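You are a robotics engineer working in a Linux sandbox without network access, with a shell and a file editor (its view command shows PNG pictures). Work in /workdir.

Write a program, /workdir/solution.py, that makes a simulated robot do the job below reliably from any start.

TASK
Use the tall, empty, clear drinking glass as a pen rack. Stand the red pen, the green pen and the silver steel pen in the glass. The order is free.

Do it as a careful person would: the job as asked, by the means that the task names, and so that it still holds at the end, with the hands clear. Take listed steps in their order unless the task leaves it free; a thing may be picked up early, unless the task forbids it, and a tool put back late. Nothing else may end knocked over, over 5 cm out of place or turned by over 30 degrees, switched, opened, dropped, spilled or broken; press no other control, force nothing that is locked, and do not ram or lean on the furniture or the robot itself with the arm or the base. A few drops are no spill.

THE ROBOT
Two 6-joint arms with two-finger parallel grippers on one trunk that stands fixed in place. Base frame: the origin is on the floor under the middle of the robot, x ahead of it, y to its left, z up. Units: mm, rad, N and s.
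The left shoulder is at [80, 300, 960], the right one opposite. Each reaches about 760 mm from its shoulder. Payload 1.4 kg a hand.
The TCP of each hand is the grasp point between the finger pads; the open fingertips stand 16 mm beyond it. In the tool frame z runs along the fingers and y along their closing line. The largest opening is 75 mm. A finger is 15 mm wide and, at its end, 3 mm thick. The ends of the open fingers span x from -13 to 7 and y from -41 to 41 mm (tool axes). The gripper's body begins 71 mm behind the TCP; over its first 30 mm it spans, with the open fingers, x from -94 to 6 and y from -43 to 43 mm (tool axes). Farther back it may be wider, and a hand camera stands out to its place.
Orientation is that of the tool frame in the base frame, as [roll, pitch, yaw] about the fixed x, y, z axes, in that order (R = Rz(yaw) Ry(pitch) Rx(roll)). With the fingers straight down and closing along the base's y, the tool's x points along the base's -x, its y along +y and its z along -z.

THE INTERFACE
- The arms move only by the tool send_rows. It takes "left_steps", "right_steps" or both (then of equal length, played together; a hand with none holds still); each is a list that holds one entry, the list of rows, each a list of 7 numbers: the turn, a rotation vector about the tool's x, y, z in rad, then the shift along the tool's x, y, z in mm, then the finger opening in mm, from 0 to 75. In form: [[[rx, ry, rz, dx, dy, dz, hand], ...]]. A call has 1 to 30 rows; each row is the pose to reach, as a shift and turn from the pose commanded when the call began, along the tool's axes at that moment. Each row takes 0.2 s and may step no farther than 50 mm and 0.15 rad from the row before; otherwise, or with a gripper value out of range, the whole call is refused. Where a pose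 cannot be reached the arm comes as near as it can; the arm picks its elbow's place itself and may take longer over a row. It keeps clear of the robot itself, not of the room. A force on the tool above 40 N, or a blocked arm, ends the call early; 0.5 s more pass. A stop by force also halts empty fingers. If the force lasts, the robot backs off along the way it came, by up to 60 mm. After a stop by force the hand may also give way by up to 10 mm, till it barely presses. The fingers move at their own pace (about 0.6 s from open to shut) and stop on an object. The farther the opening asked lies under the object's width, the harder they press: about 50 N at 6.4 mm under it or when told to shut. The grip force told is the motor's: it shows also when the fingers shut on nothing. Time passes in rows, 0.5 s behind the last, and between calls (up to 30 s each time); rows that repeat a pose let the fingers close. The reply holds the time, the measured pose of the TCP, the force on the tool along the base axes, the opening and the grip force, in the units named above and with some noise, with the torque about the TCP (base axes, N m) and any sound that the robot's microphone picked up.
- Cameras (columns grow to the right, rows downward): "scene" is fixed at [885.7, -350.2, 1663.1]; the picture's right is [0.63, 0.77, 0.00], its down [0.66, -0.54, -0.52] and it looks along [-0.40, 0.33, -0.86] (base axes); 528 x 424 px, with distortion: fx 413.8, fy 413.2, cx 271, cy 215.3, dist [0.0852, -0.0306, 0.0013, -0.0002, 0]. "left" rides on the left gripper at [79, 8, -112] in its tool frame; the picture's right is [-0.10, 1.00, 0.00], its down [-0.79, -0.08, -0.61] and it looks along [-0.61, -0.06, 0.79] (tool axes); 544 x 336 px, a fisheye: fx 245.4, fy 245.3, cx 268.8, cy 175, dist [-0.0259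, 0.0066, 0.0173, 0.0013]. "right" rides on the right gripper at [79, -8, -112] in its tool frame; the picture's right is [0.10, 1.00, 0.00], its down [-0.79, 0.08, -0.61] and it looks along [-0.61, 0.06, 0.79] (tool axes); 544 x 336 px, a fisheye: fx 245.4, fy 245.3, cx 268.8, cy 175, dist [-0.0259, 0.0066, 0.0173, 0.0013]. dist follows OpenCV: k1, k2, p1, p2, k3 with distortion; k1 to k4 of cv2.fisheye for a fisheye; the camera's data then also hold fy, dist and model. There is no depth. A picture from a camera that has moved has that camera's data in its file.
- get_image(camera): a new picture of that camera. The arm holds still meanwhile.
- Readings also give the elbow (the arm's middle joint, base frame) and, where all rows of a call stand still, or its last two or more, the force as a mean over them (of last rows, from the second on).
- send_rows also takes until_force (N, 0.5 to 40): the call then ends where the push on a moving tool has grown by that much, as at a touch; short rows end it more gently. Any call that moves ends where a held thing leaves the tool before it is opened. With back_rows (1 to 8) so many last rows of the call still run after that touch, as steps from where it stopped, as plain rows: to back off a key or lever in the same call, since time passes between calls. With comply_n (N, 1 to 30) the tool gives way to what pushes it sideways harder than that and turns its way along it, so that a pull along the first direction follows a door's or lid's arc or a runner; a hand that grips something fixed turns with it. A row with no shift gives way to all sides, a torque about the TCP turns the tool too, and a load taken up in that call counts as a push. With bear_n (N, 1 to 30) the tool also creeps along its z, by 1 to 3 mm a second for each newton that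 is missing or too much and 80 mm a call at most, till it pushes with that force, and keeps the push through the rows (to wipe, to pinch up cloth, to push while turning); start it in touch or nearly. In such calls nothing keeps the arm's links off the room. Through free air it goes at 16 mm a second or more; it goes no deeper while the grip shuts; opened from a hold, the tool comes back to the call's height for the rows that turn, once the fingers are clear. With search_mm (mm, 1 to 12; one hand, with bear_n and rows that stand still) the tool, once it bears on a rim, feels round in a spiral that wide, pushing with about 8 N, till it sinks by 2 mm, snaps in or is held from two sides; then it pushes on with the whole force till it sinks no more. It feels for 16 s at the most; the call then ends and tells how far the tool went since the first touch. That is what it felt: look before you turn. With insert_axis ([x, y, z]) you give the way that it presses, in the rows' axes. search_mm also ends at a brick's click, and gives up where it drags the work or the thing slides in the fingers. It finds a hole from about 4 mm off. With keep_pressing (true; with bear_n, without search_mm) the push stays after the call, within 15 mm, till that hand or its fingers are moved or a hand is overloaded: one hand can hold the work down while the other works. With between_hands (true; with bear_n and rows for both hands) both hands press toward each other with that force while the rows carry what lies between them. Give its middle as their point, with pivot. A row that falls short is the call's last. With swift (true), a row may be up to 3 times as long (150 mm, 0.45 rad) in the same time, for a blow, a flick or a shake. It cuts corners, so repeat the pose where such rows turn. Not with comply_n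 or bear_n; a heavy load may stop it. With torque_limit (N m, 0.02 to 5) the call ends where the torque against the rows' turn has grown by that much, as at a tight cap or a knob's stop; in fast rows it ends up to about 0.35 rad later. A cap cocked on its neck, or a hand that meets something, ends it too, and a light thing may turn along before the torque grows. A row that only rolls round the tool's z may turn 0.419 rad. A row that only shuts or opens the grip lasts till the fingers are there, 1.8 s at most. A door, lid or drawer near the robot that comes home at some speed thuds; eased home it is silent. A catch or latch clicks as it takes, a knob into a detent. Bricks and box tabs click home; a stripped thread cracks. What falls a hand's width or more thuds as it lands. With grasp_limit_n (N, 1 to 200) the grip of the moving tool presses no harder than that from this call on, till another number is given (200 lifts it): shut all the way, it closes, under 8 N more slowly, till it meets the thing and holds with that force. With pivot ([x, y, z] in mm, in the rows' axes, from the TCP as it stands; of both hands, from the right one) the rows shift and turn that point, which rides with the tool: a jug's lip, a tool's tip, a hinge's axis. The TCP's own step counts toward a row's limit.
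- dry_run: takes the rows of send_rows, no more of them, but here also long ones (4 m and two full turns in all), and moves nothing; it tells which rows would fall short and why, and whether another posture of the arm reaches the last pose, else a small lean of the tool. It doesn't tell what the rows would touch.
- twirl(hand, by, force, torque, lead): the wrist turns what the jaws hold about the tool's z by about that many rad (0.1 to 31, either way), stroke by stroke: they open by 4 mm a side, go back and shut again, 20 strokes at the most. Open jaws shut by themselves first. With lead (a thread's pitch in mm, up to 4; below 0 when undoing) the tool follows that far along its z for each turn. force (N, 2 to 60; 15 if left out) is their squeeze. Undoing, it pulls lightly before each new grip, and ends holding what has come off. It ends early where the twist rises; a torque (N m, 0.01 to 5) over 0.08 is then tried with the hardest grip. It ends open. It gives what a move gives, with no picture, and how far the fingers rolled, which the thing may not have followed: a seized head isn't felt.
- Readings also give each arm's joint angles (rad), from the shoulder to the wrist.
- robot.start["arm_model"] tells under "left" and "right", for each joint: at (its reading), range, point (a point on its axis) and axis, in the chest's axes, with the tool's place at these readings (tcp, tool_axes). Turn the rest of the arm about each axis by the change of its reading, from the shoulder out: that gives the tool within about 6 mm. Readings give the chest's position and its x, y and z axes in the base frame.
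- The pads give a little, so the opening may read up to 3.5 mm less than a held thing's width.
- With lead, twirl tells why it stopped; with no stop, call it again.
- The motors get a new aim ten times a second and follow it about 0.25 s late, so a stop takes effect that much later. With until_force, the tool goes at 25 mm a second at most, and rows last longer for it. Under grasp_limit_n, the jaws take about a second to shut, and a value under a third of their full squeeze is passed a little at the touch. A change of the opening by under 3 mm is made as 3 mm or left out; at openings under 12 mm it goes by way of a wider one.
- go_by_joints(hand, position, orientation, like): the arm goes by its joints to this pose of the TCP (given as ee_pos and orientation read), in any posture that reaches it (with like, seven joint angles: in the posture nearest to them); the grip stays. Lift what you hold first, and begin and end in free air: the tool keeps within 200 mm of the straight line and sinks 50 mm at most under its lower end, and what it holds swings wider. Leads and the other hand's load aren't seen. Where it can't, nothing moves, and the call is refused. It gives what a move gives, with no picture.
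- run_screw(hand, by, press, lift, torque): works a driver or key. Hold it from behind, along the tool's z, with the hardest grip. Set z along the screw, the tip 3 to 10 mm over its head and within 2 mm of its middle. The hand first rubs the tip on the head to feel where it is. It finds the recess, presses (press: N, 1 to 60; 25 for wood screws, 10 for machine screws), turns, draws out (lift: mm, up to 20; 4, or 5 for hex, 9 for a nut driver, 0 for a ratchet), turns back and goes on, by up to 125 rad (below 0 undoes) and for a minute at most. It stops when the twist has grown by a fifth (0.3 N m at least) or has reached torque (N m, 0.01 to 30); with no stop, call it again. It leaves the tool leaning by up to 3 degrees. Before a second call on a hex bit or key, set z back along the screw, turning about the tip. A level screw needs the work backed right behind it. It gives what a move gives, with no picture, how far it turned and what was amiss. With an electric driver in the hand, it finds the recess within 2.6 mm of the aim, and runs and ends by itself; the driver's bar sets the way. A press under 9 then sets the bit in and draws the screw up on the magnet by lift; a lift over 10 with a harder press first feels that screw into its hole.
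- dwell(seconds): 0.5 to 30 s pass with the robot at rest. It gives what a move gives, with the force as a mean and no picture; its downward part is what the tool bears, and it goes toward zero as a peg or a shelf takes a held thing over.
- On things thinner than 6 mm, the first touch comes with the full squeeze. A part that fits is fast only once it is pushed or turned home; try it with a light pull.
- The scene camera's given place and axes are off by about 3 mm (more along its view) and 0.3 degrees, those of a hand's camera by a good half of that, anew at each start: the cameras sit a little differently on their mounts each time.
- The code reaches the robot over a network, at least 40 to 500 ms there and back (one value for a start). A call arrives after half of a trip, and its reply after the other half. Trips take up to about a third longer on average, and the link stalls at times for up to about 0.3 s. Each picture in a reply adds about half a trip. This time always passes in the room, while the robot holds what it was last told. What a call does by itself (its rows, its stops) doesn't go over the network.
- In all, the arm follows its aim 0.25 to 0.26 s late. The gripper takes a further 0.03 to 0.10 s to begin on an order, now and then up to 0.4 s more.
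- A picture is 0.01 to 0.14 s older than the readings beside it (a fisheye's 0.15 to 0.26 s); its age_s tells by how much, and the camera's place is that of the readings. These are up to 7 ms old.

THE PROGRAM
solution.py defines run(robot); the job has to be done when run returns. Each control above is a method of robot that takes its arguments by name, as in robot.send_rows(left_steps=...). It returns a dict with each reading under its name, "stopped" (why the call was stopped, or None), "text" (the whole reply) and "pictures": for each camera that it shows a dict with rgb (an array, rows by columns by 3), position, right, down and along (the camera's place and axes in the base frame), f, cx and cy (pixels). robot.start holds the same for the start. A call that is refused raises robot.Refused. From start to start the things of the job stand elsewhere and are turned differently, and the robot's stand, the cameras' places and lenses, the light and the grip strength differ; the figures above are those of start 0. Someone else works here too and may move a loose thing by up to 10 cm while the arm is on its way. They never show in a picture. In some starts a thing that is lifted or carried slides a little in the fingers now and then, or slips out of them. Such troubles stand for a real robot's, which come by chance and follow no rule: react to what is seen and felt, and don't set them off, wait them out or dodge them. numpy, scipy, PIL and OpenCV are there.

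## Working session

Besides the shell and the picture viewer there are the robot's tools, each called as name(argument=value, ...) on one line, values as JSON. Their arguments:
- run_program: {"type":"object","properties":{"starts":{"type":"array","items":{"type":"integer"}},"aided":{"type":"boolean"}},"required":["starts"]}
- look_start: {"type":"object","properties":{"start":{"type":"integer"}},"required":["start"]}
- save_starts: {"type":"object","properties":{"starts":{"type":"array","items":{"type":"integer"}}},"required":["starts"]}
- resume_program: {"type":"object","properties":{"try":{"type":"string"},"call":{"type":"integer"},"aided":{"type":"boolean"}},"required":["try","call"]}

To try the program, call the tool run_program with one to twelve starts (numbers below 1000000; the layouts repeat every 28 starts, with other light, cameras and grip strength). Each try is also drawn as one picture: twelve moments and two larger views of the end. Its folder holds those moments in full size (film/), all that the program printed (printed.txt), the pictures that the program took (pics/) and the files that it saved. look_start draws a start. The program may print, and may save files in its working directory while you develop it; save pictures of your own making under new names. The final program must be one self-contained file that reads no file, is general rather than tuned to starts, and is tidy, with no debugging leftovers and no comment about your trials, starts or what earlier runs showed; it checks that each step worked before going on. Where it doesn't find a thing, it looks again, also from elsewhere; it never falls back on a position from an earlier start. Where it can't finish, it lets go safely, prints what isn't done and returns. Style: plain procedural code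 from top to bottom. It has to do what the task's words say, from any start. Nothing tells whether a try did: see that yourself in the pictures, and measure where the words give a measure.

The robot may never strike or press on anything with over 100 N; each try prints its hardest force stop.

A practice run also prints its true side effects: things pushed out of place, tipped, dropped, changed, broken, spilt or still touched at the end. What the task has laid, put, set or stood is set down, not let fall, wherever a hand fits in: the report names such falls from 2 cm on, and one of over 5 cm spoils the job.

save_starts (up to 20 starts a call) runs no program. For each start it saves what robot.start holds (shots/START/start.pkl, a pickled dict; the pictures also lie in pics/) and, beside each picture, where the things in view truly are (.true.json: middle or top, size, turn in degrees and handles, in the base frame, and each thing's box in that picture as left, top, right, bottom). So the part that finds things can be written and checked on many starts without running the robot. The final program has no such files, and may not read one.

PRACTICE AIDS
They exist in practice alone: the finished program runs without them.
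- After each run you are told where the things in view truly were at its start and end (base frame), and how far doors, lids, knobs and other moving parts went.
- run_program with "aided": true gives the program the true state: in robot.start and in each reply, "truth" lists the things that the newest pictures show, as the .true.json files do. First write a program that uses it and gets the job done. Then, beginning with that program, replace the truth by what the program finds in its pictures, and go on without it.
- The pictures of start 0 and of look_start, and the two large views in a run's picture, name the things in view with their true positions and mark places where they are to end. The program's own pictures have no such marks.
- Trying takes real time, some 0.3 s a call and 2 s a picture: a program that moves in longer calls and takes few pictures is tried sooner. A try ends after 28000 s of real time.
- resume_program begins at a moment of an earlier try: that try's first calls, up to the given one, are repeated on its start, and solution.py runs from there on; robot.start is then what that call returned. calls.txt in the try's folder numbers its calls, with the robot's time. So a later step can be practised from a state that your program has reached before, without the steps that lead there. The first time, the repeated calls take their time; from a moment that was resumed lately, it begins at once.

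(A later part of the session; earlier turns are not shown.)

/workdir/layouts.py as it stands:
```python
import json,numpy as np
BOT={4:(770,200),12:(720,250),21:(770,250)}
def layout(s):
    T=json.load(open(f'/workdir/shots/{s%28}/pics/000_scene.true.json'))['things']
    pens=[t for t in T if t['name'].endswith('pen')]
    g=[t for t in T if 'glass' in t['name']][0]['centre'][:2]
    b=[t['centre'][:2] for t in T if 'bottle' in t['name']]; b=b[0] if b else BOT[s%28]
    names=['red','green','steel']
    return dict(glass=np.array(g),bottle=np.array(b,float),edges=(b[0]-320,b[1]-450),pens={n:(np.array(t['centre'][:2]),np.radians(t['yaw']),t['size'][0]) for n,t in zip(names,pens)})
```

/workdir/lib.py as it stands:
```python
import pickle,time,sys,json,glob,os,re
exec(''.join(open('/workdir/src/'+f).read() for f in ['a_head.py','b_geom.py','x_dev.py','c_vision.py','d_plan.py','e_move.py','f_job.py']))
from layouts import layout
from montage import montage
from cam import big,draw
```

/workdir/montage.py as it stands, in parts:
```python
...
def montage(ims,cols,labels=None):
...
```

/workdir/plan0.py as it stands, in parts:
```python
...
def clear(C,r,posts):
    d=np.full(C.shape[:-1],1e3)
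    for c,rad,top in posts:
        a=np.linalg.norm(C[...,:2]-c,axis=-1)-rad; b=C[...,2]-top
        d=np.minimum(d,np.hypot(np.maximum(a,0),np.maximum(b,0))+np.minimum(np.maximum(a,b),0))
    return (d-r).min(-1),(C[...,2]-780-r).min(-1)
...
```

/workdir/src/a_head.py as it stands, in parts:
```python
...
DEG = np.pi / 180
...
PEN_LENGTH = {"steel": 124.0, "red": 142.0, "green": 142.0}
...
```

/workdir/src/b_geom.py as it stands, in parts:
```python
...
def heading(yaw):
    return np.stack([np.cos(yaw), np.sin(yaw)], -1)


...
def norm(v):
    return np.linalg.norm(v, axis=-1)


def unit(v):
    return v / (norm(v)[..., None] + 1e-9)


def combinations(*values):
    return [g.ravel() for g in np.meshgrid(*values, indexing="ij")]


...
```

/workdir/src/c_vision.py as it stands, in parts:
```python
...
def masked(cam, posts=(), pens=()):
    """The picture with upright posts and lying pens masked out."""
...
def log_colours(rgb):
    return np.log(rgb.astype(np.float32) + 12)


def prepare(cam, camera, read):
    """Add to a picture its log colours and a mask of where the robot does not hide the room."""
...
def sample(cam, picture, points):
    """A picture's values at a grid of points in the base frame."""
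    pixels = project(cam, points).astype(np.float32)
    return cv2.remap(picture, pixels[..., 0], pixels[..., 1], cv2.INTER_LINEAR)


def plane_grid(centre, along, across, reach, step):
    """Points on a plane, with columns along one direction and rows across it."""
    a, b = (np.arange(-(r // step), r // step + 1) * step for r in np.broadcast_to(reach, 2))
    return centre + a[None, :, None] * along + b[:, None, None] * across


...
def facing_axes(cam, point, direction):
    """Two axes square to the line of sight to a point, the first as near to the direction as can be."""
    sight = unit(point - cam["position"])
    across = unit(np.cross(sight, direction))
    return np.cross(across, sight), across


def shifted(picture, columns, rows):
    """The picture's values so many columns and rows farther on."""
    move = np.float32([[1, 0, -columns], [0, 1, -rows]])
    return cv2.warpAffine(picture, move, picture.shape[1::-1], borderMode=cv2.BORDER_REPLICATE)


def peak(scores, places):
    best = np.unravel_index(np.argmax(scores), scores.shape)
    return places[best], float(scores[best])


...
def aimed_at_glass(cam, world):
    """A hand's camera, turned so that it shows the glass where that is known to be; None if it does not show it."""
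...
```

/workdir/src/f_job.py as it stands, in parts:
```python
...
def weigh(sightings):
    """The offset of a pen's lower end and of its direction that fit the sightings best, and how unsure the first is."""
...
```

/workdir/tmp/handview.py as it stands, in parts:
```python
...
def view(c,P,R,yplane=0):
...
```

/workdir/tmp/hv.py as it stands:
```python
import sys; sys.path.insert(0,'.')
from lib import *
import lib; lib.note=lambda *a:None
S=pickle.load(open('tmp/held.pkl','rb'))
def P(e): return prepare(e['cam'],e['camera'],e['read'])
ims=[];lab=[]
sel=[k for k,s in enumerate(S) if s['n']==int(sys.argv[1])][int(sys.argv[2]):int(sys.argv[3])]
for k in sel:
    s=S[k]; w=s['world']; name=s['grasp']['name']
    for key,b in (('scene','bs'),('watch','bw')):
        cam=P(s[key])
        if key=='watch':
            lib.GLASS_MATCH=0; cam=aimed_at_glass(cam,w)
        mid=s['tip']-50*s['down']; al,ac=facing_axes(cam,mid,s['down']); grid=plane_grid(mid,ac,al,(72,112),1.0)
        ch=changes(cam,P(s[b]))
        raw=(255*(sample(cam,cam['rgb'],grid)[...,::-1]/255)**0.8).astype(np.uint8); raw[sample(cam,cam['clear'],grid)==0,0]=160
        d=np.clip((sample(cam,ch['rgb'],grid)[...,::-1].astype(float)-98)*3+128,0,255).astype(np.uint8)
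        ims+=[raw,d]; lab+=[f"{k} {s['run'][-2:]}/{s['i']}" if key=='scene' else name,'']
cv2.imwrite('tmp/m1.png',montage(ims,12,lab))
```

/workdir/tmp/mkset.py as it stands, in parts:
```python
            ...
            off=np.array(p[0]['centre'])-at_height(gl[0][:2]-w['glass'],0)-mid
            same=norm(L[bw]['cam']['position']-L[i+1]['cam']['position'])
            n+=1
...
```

View /workdir/tmp/m1.png

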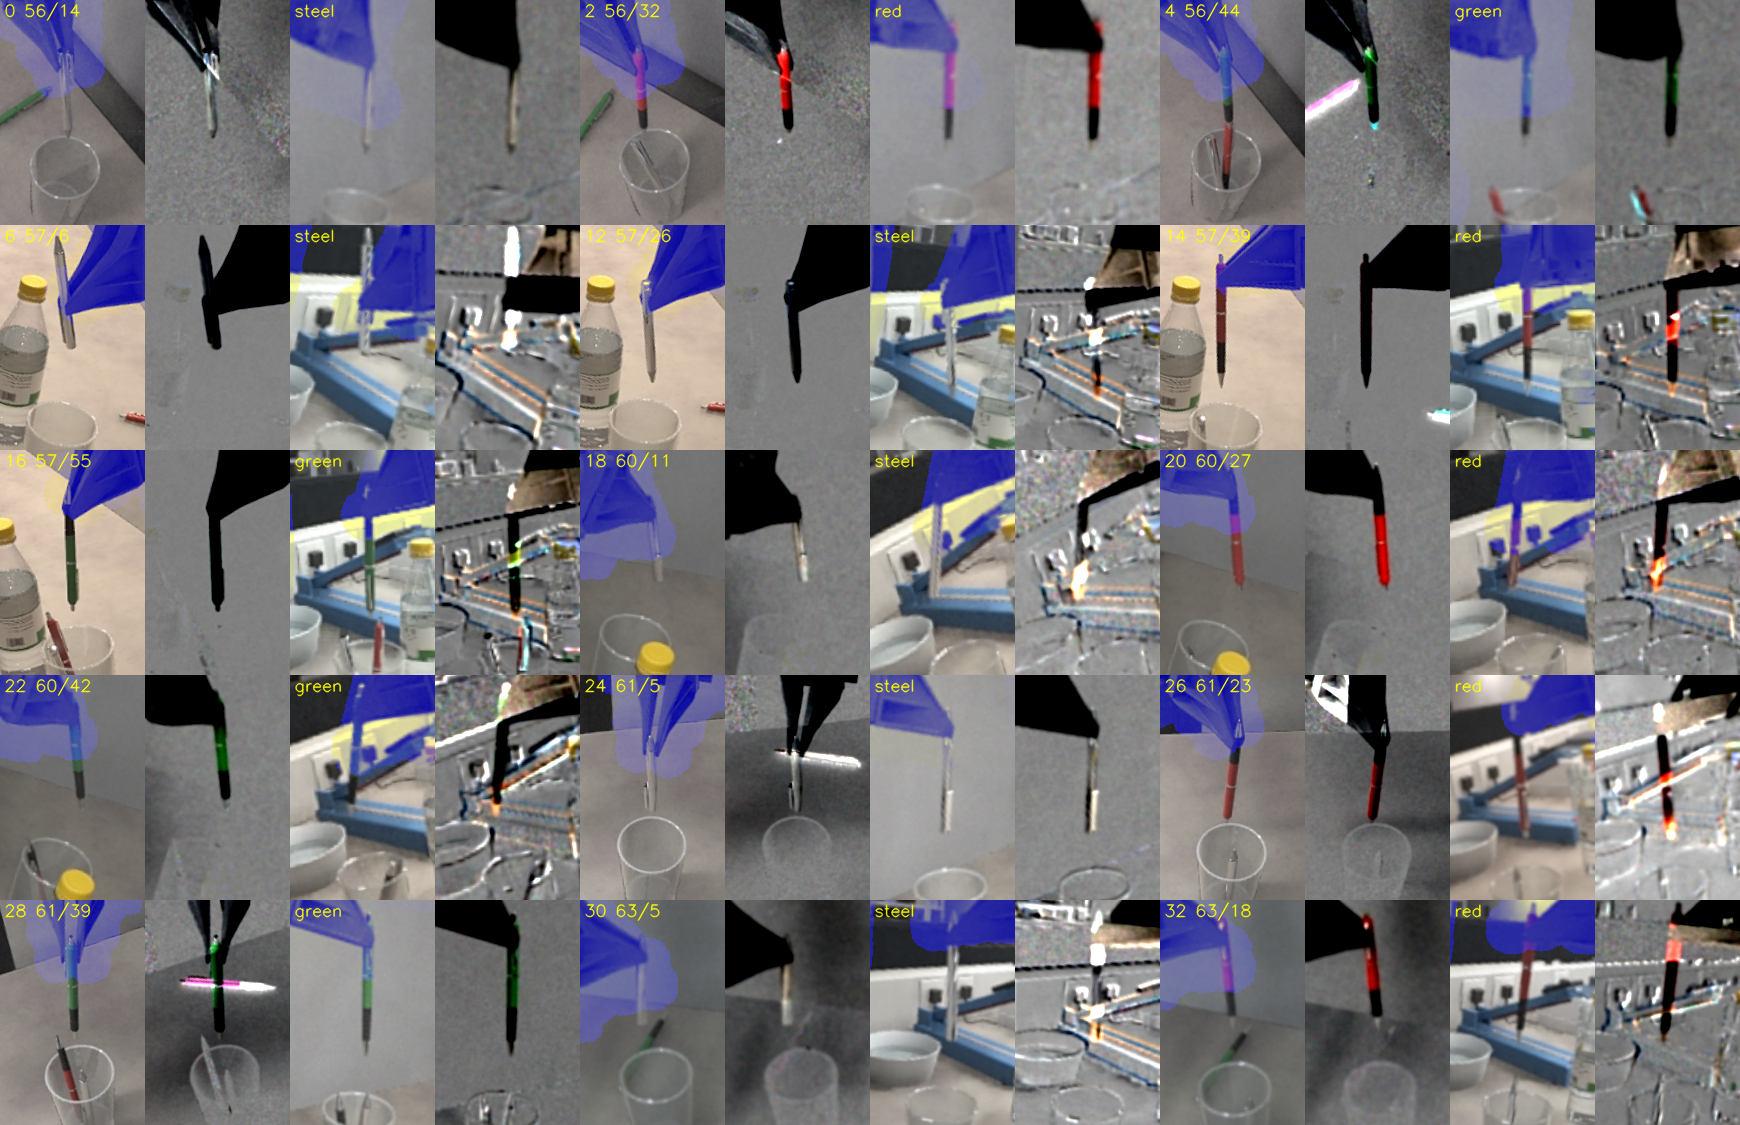

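```bash
cd /workdir && export OMP_NUM_THREADS=1 && python tmp/hv.py 1 15 36
```

```text
(no output)
```

View /workdir/tmp/m1.png

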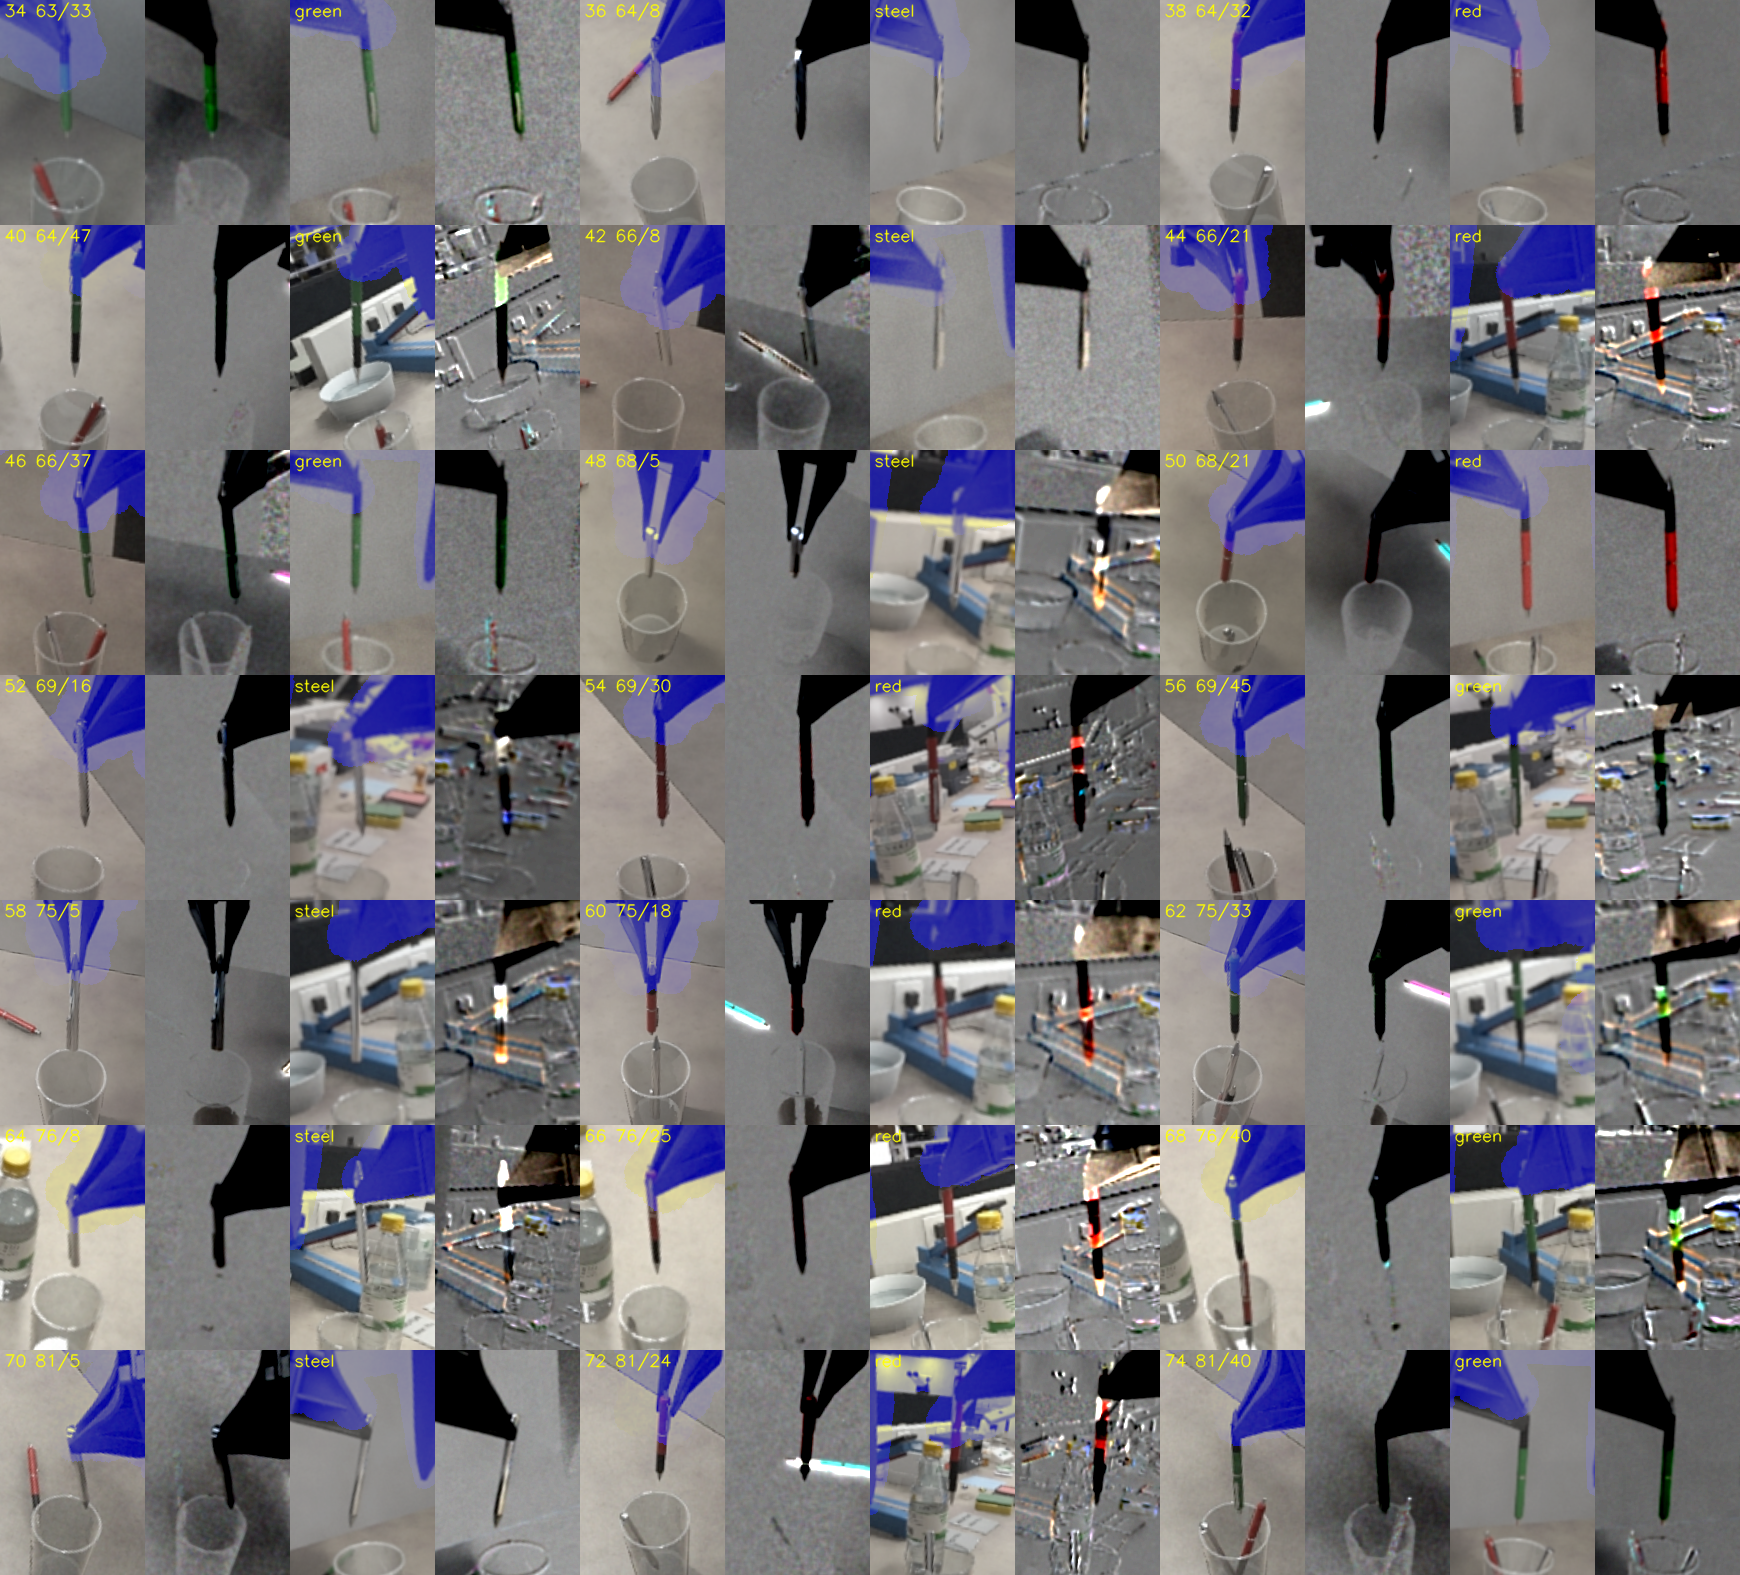

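```bash
cd /workdir && export OMP_NUM_THREADS=1 && cat > tmp/sight.py <<'EOF'
def changes(cam, before, grid):
    """How clearly each point of a grid has changed since an earlier picture from the same place, shadows apart."""
    now, then = (sample(cam, view["colours"], grid) for view in (cam, before))
    creeps = zip(*combinations(*[np.arange(-3, 3.1, 0.5)] * 2))
    then = min((shifted(then, *creep) for creep in creeps), key=lambda then: abs(np.diff(now - then, axis=0)).sum() + abs(np.diff(now - then, axis=1)).sum())
    change = np.clip(128 + 100 * (now - then), 0, 255).astype(np.uint8)
    change = abs(change.astype(np.float32) - cv2.medianBlur(change, 35)).mean(-1) / 100
    contrast = cv2.morphologyEx(then, cv2.MORPH_GRADIENT, np.ones((3, 3))).mean(-1)
    return np.tanh((change / (0.04 + KC * contrast + KN * np.median(change)))**2) * sample(cam, before["clear"], grid)

KC, KN = 0.35, 2.0
def find_held_pen(cam, before, name, tip, down):
    step, reach = 1.25, 48
    along, across = facing_axes(cam, tip, down)
    length = (PEN_LENGTH[name] - 45) * (along @ down)
    grid = plane_grid(tip - 30 * along, along, across, (110, 85), step)
    changed = cv2.blur(changes(cam, before, grid), (3, 5))
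    narrow = changed - np.maximum(shifted(changed, 0, 9), shifted(changed, 0, -9))
    offsets = plane_grid(0, *np.eye(2), 100, step)
    distance = norm(grid - tip) / reach
    best = {"score": -np.inf}; allsc=[]
    for angle in np.arange(-30, 31, 2) * DEG:
        ahead, beside = offsets @ heading(angle), abs(offsets @ heading(angle + np.pi / 2))
        line = np.clip(2 - beside / step, 0, 1)
        body, beyond = line * (ahead <= 0) * (ahead > -length), line * (ahead > 0) * (ahead < 20)
        last = body * (ahead > -20)
        kernel = 0.7 * body / body.sum() + 0.3 * last / last.sum() - 0.4 * beyond / beyond.sum()
        scores = cv2.filter2D(narrow, -1, kernel, borderType=cv2.BORDER_CONSTANT) - 0.1 * distance**2 - 0.4 * angle**2
        point, score = peak(np.where(distance < 1, scores, -9), grid); allsc.append(np.where(distance < 1, scores, -9))
        if score > best["score"]:
            best = {"along": along, "across": across, "offset": point - tip, "swing": np.sin(angle) * (along @ down), "score": score, 'angle':angle}
    best['second']=np.max(allsc,0)[abs((grid-tip-best['offset'])@across)>12].max()
    best['dbg']=(grid,changed,narrow,length)
    return best
EOF
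cat > tmp/sighttest.py <<'EOF'
import sys; sys.path.insert(0,'.')
from lib import *
import lib; lib.note=lambda *a:None
exec(open('tmp/sight.py').read())
from multiprocessing import Pool
S=pickle.load(open('tmp/held.pkl','rb'))
def P(e): return prepare(e['cam'],e['camera'],e['read'])
def one(k):
    s=S[k]; w=s['world']; name=s['grasp']['name']; sights=[]; ims=[]
    for key,b in (('scene','bs'),('watch','bw')):
        cam=P(s[key]); bef=P(s[b])
        if key=='watch':
            lib.GLASS_MATCH=0; cam=aimed_at_glass(cam,w)
        else: bef=masked(bef,pens=[(name,s['bw']['world']['lying'][name])])
        g=find_held_pen(cam,bef,name,s['tip'],s['down']); grid,ch,nar,L=g.pop('dbg'); sights.append(g)
        raw=(255*(sample(cam,cam['rgb'],grid)[...,::-1]/255)**0.8).astype(np.uint8); ev=cv2.cvtColor((ch*255).astype(np.uint8),cv2.COLOR_GRAY2BGR)
        c=np.array([(g['offset']@g['along']+30)/1.25+grid.shape[1]//2,(g['offset']@g['across'])/1.25+grid.shape[0]//2]); n=heading(g['angle']+np.pi/2)*7; a=c-heading(g['angle'])*L/1.25
        for im in (raw,ev): cv2.polylines(im,[np.array([a+n,c+n,c-n,a-n]).round().astype(np.int32)],False,(0,255,255) if im is raw else (0,0,255),1)
        ims+=[raw.transpose(1,0,2).copy(),ev.transpose(1,0,2).copy()]
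    off,sw,uns=weigh(sights); mis=max(abs((off-g['offset'])@g[a]) for g in sights for a in ('along','across'))
    d=unit(s['down']+sw); mid=s['tip']+off-d*PEN_LENGTH[name]/2; true=s['tip']-s['down']*PEN_LENGTH[name]/2+s['off']
    return dict(k=k,name=name,flip=s['grasp']['flip'],sc=[g['score'] for g in sights],sec=[g['second'] for g in sights],err=mid-true,mis=mis,uns=uns,ims=ims,sw=norm(sw)/DEG)
with Pool(2) as p: R=p.map(one,[k for k,s in enumerate(S) if s['same']<3])
for r in R:
    if min(r['sc'])<0.6 or norm(r['err'][:2])>7 or abs(r['err'][2])>12 or r['mis']>6: print(r['k'],r['name'],int(r['flip']),np.array(r['sc']),np.array(r['sec']),r['err'].round(),'mis',round(r['mis'],1),'uns',round(r['uns'],1),'sw',round(r['sw']))
for n in PEN_LENGTH:
    for f in (0,np.pi):
        E=np.array([r['err'] for r in R if r['name']==n and r['flip']==f]); print(n,int(f),len(E),np.median(E,0),E.std(0))
print('scores',np.percentile([r['sc'] for r in R],[0,5,25,50],axis=0).T,'second',np.percentile([r['sec'] for r in R],[50,90,100],axis=0).T)
R.sort(key=lambda r:min(r['sc'])-r['mis']/40-norm(r['err'][:2])/60); R=R[:21]
cv2.imwrite('tmp/m1.png',montage(sum([r['ims'] for r in R],[]),12,sum([[f"{r['k']} {r['name']}",f"{r['sc'][0]:.2f}",f"m{r['mis']:.0f}",f"{r['sc'][1]:.2f}"] for r in R],[])))
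EOF
time python tmp/sighttest.py
```

```text
0 steel 0 [0.67 0.66] [0.18 0.46] [ 2.  1. 19.] mis 2.6 uns 3.9 sw 6
1 steel 0 [0.59 0.64] [0.13 0.29] [3. 2. 2.] mis 2.0 uns 4.0 sw 1
6 steel 3 [0.56 0.46] [0.24 0.19] [-2. -2. -3.] mis 1.2 uns 3.6 sw 8
7 steel 3 [0.59 0.61] [0.22 0.2 ] [-3.  0. -3.] mis 2.0 uns 3.8 sw 7
19 steel 0 [0.5  0.76] [0.15 0.24] [ 2. -2. -3.] mis 1.2 uns 3.7 sw 1
20 red 3 [0.86 0.69] [0.25 0.56] [ 1.  4. 16.] mis 6.2 uns 3.5 sw 6
24 steel 3 [0.64 0.76] [0.13 0.3 ] [8. 2. 1.] mis 2.2 uns 3.7 sw 1
25 steel 3 [0.58 0.77] [0.53 0.41] [-0.  5. 19.] mis 18.7 uns 3.9 sw 11
28 green 0 [0.72 0.89] [0.3  0.29] [ 8. -1.  6.] mis 6.5 uns 3.5 sw 2
31 steel 3 [0.68 0.5 ] [0.41 0.25] [ 4.  5. 23.] mis 2.3 uns 3.7 sw 8
32 red 0 [0.56 0.75] [0.17 0.36] [-1.  0.  2.] mis 1.3 uns 4.4 sw 5
33 red 0 [0.49 0.56] [0.23 0.25] [ 3.  8. 16.] mis 3.3 uns 4.0 sw 8
34 green 3 [0.63 0.77] [0.23 0.35] [5. 9. 4.] mis 2.9 uns 3.9 sw 5
37 steel 3 [0.9  0.65] [0.24 0.19] [ 4. -9.  8.] mis 1.2 uns 4.3 sw 0
38 red 0 [0.85 0.85] [0.26 0.3 ] [ 4. -6.  2.] mis 1.0 uns 4.6 sw 2
39 red 0 [0.89 0.83] [0.25 0.28] [  8. -11.   8.] mis 0.8 uns 4.3 sw 1
40 green 0 [0.91 0.83] [0.3 0.3] [ 2. -7.  5.] mis 1.8 uns 3.2 sw 0
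42 steel 0 [0.53 0.74] [0.35 0.22] [ 7. -8. -4.] mis 2.9 uns 3.6 sw 4
43 steel 0 [0.44 0.7 ] [0.44 0.29] [-6.  3. 14.] mis 13.0 uns 3.6 sw 2
44 red 0 [0.81 0.7 ] [0.25 0.56] [ 9. -4. -2.] mis 4.8 uns 3.5 sw 5
45 red 0 [0.87 0.78] [0.25 0.48] [ 8. -4.  0.] mis 4.7 uns 3.6 sw 5
48 steel 0 [0.86 0.67] [0.21 0.44] [-10.   7.  -1.] mis 5.9 uns 3.9 sw 5
49 steel 0 [0.79 0.56] [0.25 0.18] [-5.  5.  8.] mis 8.8 uns 4.0 sw 2
52 steel 3 [0.92 0.78] [0.26 0.3 ] [  5. -14.   2.] mis 2.1 uns 4.4 sw 3
53 steel 3 [0.92 0.79] [0.22 0.28] [  4. -13.   2.] mis 2.1 uns 4.5 sw 2
54 red 3 [0.87 0.81] [0.26 0.24] [  7. -16.   6.] mis 2.4 uns 3.6 sw 2
55 red 3 [0.84 0.86] [0.29 0.18] [  5. -14.   4.] mis 1.7 uns 3.8 sw 2
56 green 3 [0.87 0.83] [0.21 0.22] [  6. -12.   2.] mis 2.9 uns 3.9 sw 2
57 green 3 [0.88 0.83] [0.22 0.24] [  5. -10.   3.] mis 3.0 uns 4.1 sw 2
58 steel 3 [0.88 0.79] [0.34 0.27] [ 6. -4. -3.] mis 4.2 uns 3.5 sw 1
64 steel 0 [0.77 0.79] [0.3  0.25] [ -1. -12.   5.] mis 1.9 uns 4.3 sw 2
67 red 0 [0.9  0.69] [0.29 0.34] [-1. -4. 17.] mis 7.5 uns 3.6 sw 5
69 green 0 [0.82 0.59] [0.3  0.41] [-3. -4.  5.] mis 1.0 uns 4.0 sw 5
72 red 0 [0.69 0.81] [0.3  0.38] [-4.  1.  8.] mis 16.8 uns 4.1 sw 6
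steel 0 10 [0.47 1.28 3.33] [4.69 5.72 7.3 ]
steel 3 16 [ 1.8  -0.89  1.3 ] [3.03 5.64 7.32]
red 0 14 [1.55 0.11 3.84] [3.91 4.66 5.41]
red 3 10 [ 2.12 -0.55  0.98] [3.   6.35 5.15]
green 0 12 [ 2.32 -2.59  4.31] [3.32 3.08 2.4 ]
green 3 10 [ 3.   -0.4   2.43] [2.84 5.97 1.77]
scores [[0.44 0.55 0.69 0.83]
 [0.46 0.57 0.69 0.76]] second [[0.26 0.46 0.67]
 [0.29 0.46 0.67]]
real	0m14.561s
user	0m26.420s
sys	0m1.105s
```

View /workdir/tmp/m1.png

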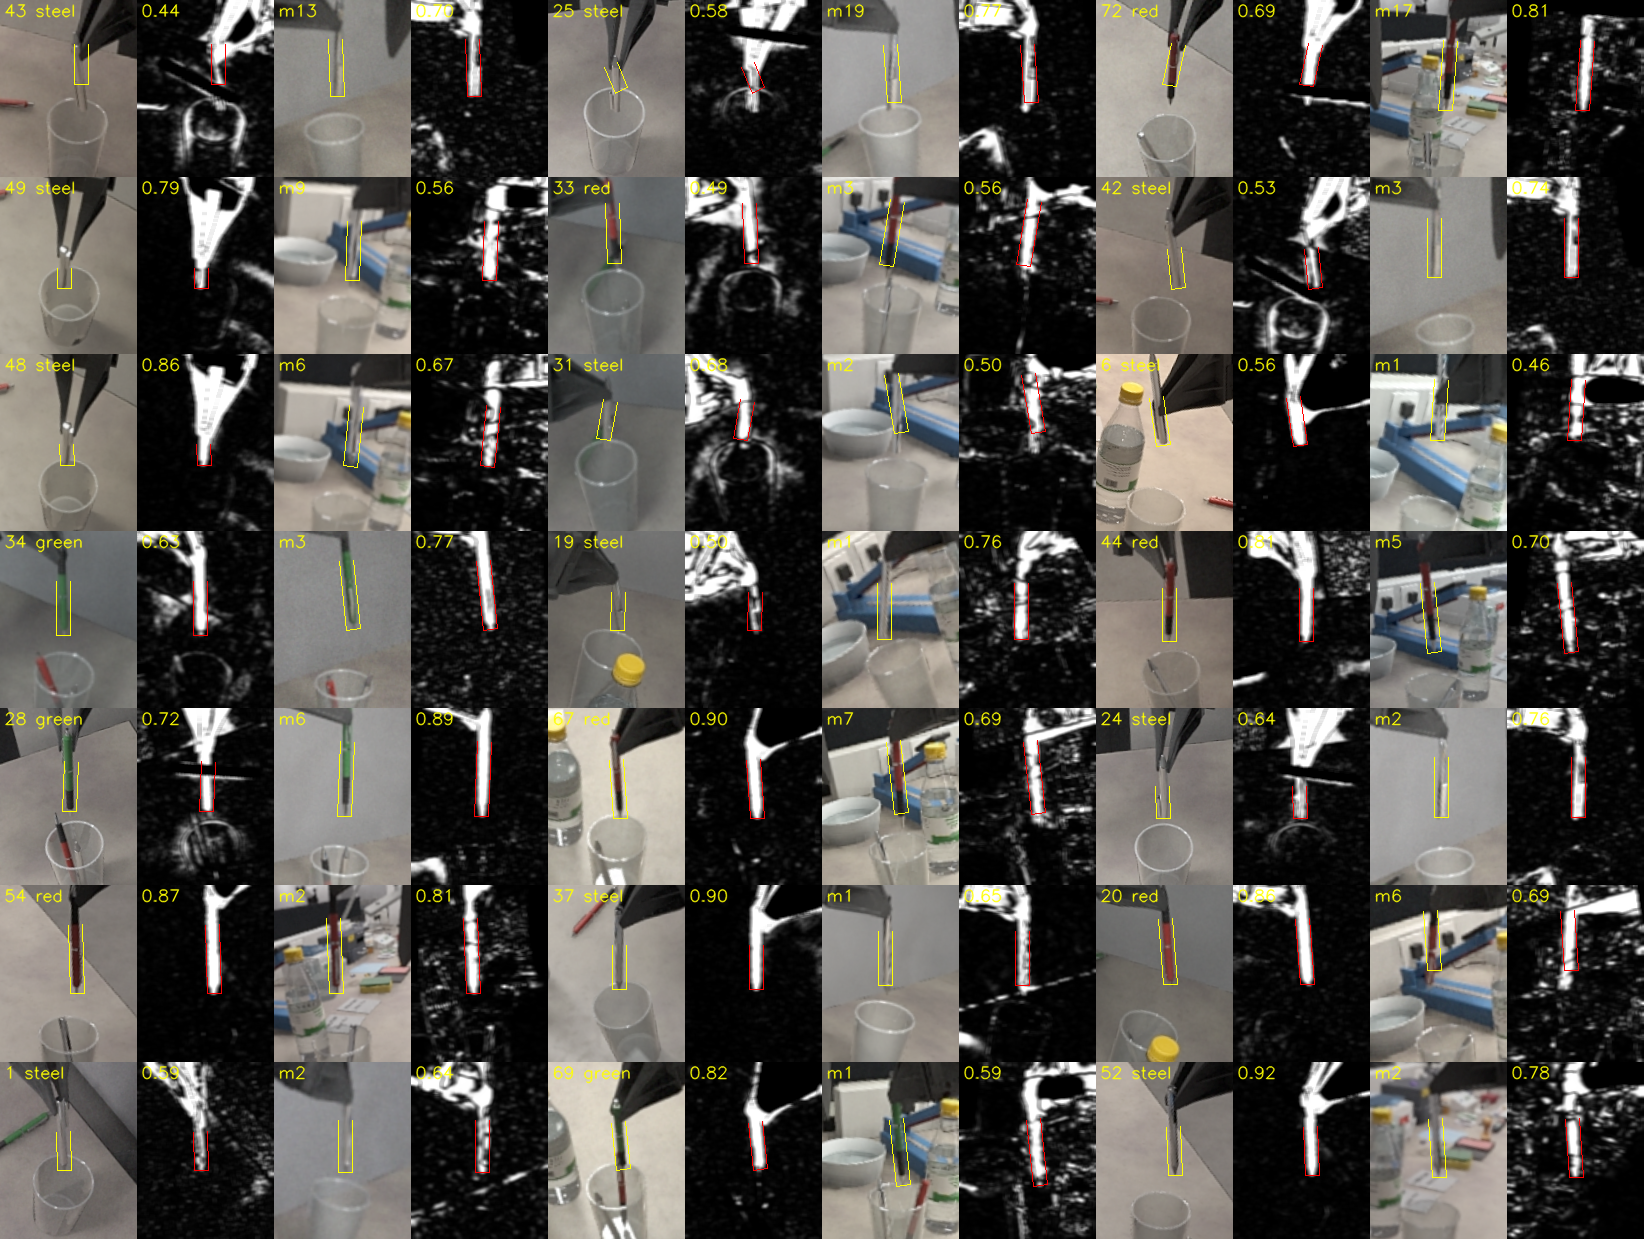

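```bash
cd /workdir && export OMP_NUM_THREADS=1 && cat > tmp/sight.py <<'EOF'
KC, KN, K0 = float(os.environ.get('KC',0.25)), float(os.environ.get('KN',2.0)), float(os.environ.get('K0',0.04))
def without_pen(cam, name, pen):
    """The picture as it would be without a pen that lies there."""
    hole = 1 - masked({**cam, "clear": np.ones_like(cam["clear"])}, pens=[(name, pen)])["clear"]
    return {**cam, "colours": smooth_colours(cv2.inpaint(cam["rgb"], cv2.dilate(hole, np.ones((5, 5))), 3, cv2.INPAINT_TELEA))}

def smooth_colours(rgb): return cv2.GaussianBlur(log_colours(rgb), (0, 0), 0.6)

def changes(cam, before, grid):
    """How clearly each point of a grid has changed since an earlier picture from the same place, shadows apart."""
    now, then = (sample(cam, view["colours"], grid) for view in (cam, before))
    crept = (shifted(then, *creep) for creep in zip(*combinations(*[np.arange(-3, 3.1, 0.5)] * 2)))
    then = min(crept, key=lambda then: abs(np.array(np.gradient((now - then).mean(-1)))).sum())
    change = np.clip(128 + 100 * (now - then), 0, 255).astype(np.uint8)
    change = abs(change.astype(np.float32) - cv2.medianBlur(change, 35)).mean(-1) / 100
    contrast = cv2.morphologyEx(then, cv2.MORPH_GRADIENT, np.ones((3, 3))).mean(-1)
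    return np.tanh((change / (K0 + KC * contrast + KN * np.median(change)))**2)

DBG=[]
def lower_end_scores(cam, before, name, tip, down, places):
    """How well a picture shows a hanging pen's lower end at each place, and how the pen would be turned."""
    step, angles = 1.25, np.arange(-30, 31, 2) * DEG
    along, across = facing_axes(cam, tip, down)
    grid = plane_grid(tip - 30 * along, along, across, (110, 85), step)
    changed = cv2.blur(changes(cam, before, grid), (3, 5))
    narrow = changed - np.maximum(shifted(changed, 0, 9), shifted(changed, 0, -9))
    offsets, scores = plane_grid(0, *np.eye(2), 100, step), []
    L=(PEN_LENGTH[name] - 45) * (along @ down)
    for angle in angles:
        ahead, line = offsets @ heading(angle), np.clip(2 - abs(offsets @ heading(angle + np.pi / 2)) / step, 0, 1)
        strips = [(0.7, -L, 0), (0.3, -20, 0), (-0.4, 0, 20)]
        strips = [(weight, line * (ahead > start) * (ahead <= end)) for weight, start, end in strips]
        kernel = sum(weight * strip / strip.sum() for weight, strip in strips)
        scores.append(cv2.filter2D(narrow, -1, kernel, borderType=cv2.BORDER_CONSTANT) - 0.4 * angle**2)
    sights, normal = places - cam["position"], np.cross(along, across)
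    on_grid = cam["position"] + sights * ((tip - cam["position"]) @ normal / (sights @ normal))[:, None] - grid[0, 0]
    cells = tuple(np.clip((on_grid @ [across, along][axis] / step).round().astype(int), 0, size - 1) for axis, size in enumerate(narrow.shape))
    DBG.append((grid,changed,L,cells,angles[np.argmax(scores, 0)[cells]]))
    return np.max(scores, 0)[cells], np.sin(angles[np.argmax(scores, 0)[cells]]) * (along @ down), across

def find_held_pen(views, name, tip, down):
    offsets = np.stack(combinations(*[np.arange(-42, 43, 1.5)] * 3), -1)
    scores, swings, axes = map(np.array, zip(*(lower_end_scores(*view, name, tip, down, tip + offsets) for view in views)))
    best = np.argmax(np.maximum(scores, 0.25).sum(0) - PR * norm(offsets / [30, 30, 36])**2)
    axes = axes * (scores[:, best] > 0.33)[:, None]
    swing = np.linalg.solve(axes.T @ axes + 0.1 * np.eye(3), axes.T @ swings[:, best])
    return tip + offsets[best], unit(down + swing), scores[:, best], best
PR=float(os.environ.get('PR',0.15))
EOF
cat > tmp/sighttest.py <<'EOF'
import sys; sys.path.insert(0,'.')
from lib import *
import lib; lib.note=lambda *a:None
exec(open('tmp/sight.py').read())
from multiprocessing import Pool
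S=pickle.load(open('tmp/held.pkl','rb'))
def P(e): return prepare(e['cam'],e['camera'],e['read'])
def one(k):
    s=S[k]; w=s['world']; name=s['grasp']['name']; ims=[]; DBG.clear()
    lib.GLASS_MATCH=0
    views=[(P(s['scene']),without_pen(P(s['bs']),name,s['bw']['world']['lying'][name])),(aimed_at_glass(P(s['watch']),w),P(s['bw']))]
    t=time.time(); tip,d,sc,best=find_held_pen(views,name,s['tip'],s['down']); t=time.time()-t
    for (cam,_),(grid,ch,L,cells,ang) in zip(views,DBG):
        raw=(255*(sample(cam,cam['rgb'],grid)[...,::-1]/255)**0.8).astype(np.uint8); ev=cv2.cvtColor((ch*255).astype(np.uint8),cv2.COLOR_GRAY2BGR)
        c=np.array([cells[1][best],cells[0][best]]); n=heading(ang[best]+np.pi/2)*7; a=c-heading(ang[best])*L/1.25
        for im in (raw,ev): cv2.polylines(im,[np.array([a+n,c+n,c-n,a-n]).round().astype(np.int32)],False,(0,255,255) if im is raw else (0,0,255),1)
        ims+=[raw.transpose(1,0,2).copy(),ev.transpose(1,0,2).copy()]
    mid=tip-d*PEN_LENGTH[name]/2; true=s['tip']-s['down']*PEN_LENGTH[name]/2+s['off']
    az=np.arccos(unit((views[0][0]['position']-tip)[:2])@unit((views[1][0]['position']-tip)[:2]))/DEG
    return dict(k=k,name=name,flip=s['grasp']['flip'],sc=sc,err=mid-true,ims=ims,sw=np.arccos(d@s['down'])/DEG,az=az,t=t)
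with Pool(2) as p: R=p.map(one,[k for k,s in enumerate(S) if s['same']<3])
if len(sys.argv)<2:
  for r in R:
    if min(r['sc'])<0.5 or norm(r['err'][:2])>9 or abs(r['err'][2])>10: print(r['k'],r['name'],int(r['flip']),r['sc'],r['err'].round(),'az',round(r['az']),'sw',round(r['sw']))
E=np.array([r['err'] for r in R]); print(np.median(E,0),E.std(0),abs(E).max(0),'scores',np.percentile([r['sc'] for r in R],[0,5,25,50],axis=0).T.ravel(),'az',np.percentile([r['az'] for r in R],[0,10,50,90,100]).round(),round(R[0]['t'],1))
R.sort(key=lambda r:min(r['sc'])-abs(r['err'][2])/60-norm(r['err'][:2])/60); R=R[:18]
cv2.imwrite('tmp/m1.png',montage(sum([r['ims'] for r in R],[]),12,sum([[f"{r['k']} {r['name']}",f"{r['sc'][0]:.2f}",f"{r['err'].round()}",f"{r['sc'][1]:.2f}"] for r in R],[])))
EOF
for kc in 0.1 0.4; do KC=$kc python tmp/sighttest.py q; done; K0=0.025 python tmp/sighttest.py q; K0=0.06 python tmp/sighttest.py q; KN=1 python tmp/sighttest.py q; PR=0.3 python tmp/sighttest.py q; python tmp/sighttest.py
```

```text
[ 2.5  -1.01  2.09] [4.3  5.31 4.1 ] [15.7  16.34 14.82] scores [0.34 0.55 0.68 0.81 0.35 0.47 0.63 0.72] az [ 48.  59. 116. 156. 165.] 0.4
[ 2.45 -0.5   2.86] [4.26 5.26 4.3 ] [13.84 16.34 16.  ] scores [0.33 0.56 0.7  0.82 0.46 0.6  0.69 0.75] az [ 48.  59. 116. 156. 165.] 0.4
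[ 2.47 -0.57  2.14] [4.19 5.3  4.22] [13.84 16.34 15.05] scores [0.35 0.53 0.64 0.78 0.36 0.5  0.66 0.73] az [ 48.  59. 115. 156. 165.] 0.4
[ 2.09 -1.08  3.28] [4.25 5.32 4.62] [13.84 16.34 19.16] scores [0.33 0.56 0.71 0.85 0.47 0.59 0.7  0.76] az [ 48.  59. 116. 156. 165.] 0.4
[ 2.48 -0.68  2.14] [4.24 5.3  4.21] [15.7  16.34 15.05] scores [0.34 0.53 0.65 0.79 0.38 0.5  0.64 0.72] az [ 48.  59. 115. 156. 165.] 0.4
[ 2.45 -0.09  2.26] [4.23 5.19 4.23] [13.84 16.34 14.5 ] scores [0.33 0.55 0.67 0.81 0.45 0.54 0.67 0.74] az [ 48.  59. 116. 156. 165.] 0.4
6 steel 3 [0.58 0.46] [-2. -2. -5.] az 68 sw 7
25 steel 3 [0.55 0.77] [ 6.  1. 11.] az 121 sw 4
31 steel 3 [0.74 0.42] [0. 4. 5.] az 154 sw 11
33 red 0 [0.55 0.52] [ 1.  5. 15.] az 163 sw 3
34 green 3 [0.55 0.79] [6. 7. 0.] az 65 sw 5
37 steel 3 [0.9  0.65] [ 5. -9.  8.] az 156 sw 1
39 red 0 [0.89 0.84] [ 7. -9.  7.] az 156 sw 1
42 steel 0 [0.64 0.69] [ 6. -8. -5.] az 132 sw 3
43 steel 0 [0.33 0.73] [-1.  3.  4.] az 136 sw 0
44 red 0 [0.8  0.63] [14. -5.  6.] az 122 sw 7
45 red 0 [0.81 0.73] [12. -3. -0.] az 122 sw 7
48 steel 0 [0.74 0.68] [-13.   7.  -2.] az 113 sw 8
49 steel 0 [0.7  0.52] [-9.  5. 10.] az 113 sw 8
52 steel 3 [0.91 0.74] [  4. -14.   2.] az 48 sw 4
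53 steel 3 [0.92 0.74] [  5. -13.   2.] az 49 sw 3
54 red 3 [0.85 0.78] [  8. -16.   4.] az 58 sw 4
55 red 3 [0.84 0.83] [  6. -14.   3.] az 58 sw 3
56 green 3 [0.85 0.79] [  6. -14.   1.] az 58 sw 3
57 green 3 [0.87 0.81] [  7. -10.   3.] az 58 sw 4
58 steel 3 [0.88 0.72] [ 8. -3. 13.] az 126 sw 6
64 steel 0 [0.75 0.79] [  0. -12.   6.] az 53 sw 5
[ 2.44 -1.03  2.51] [4.18 5.29 4.13] [13.84 16.34 15.05] scores [0.33 0.55 0.69 0.81 0.42 0.56 0.68 0.74] az [ 48.  59. 116. 156. 165.] 0.4
```

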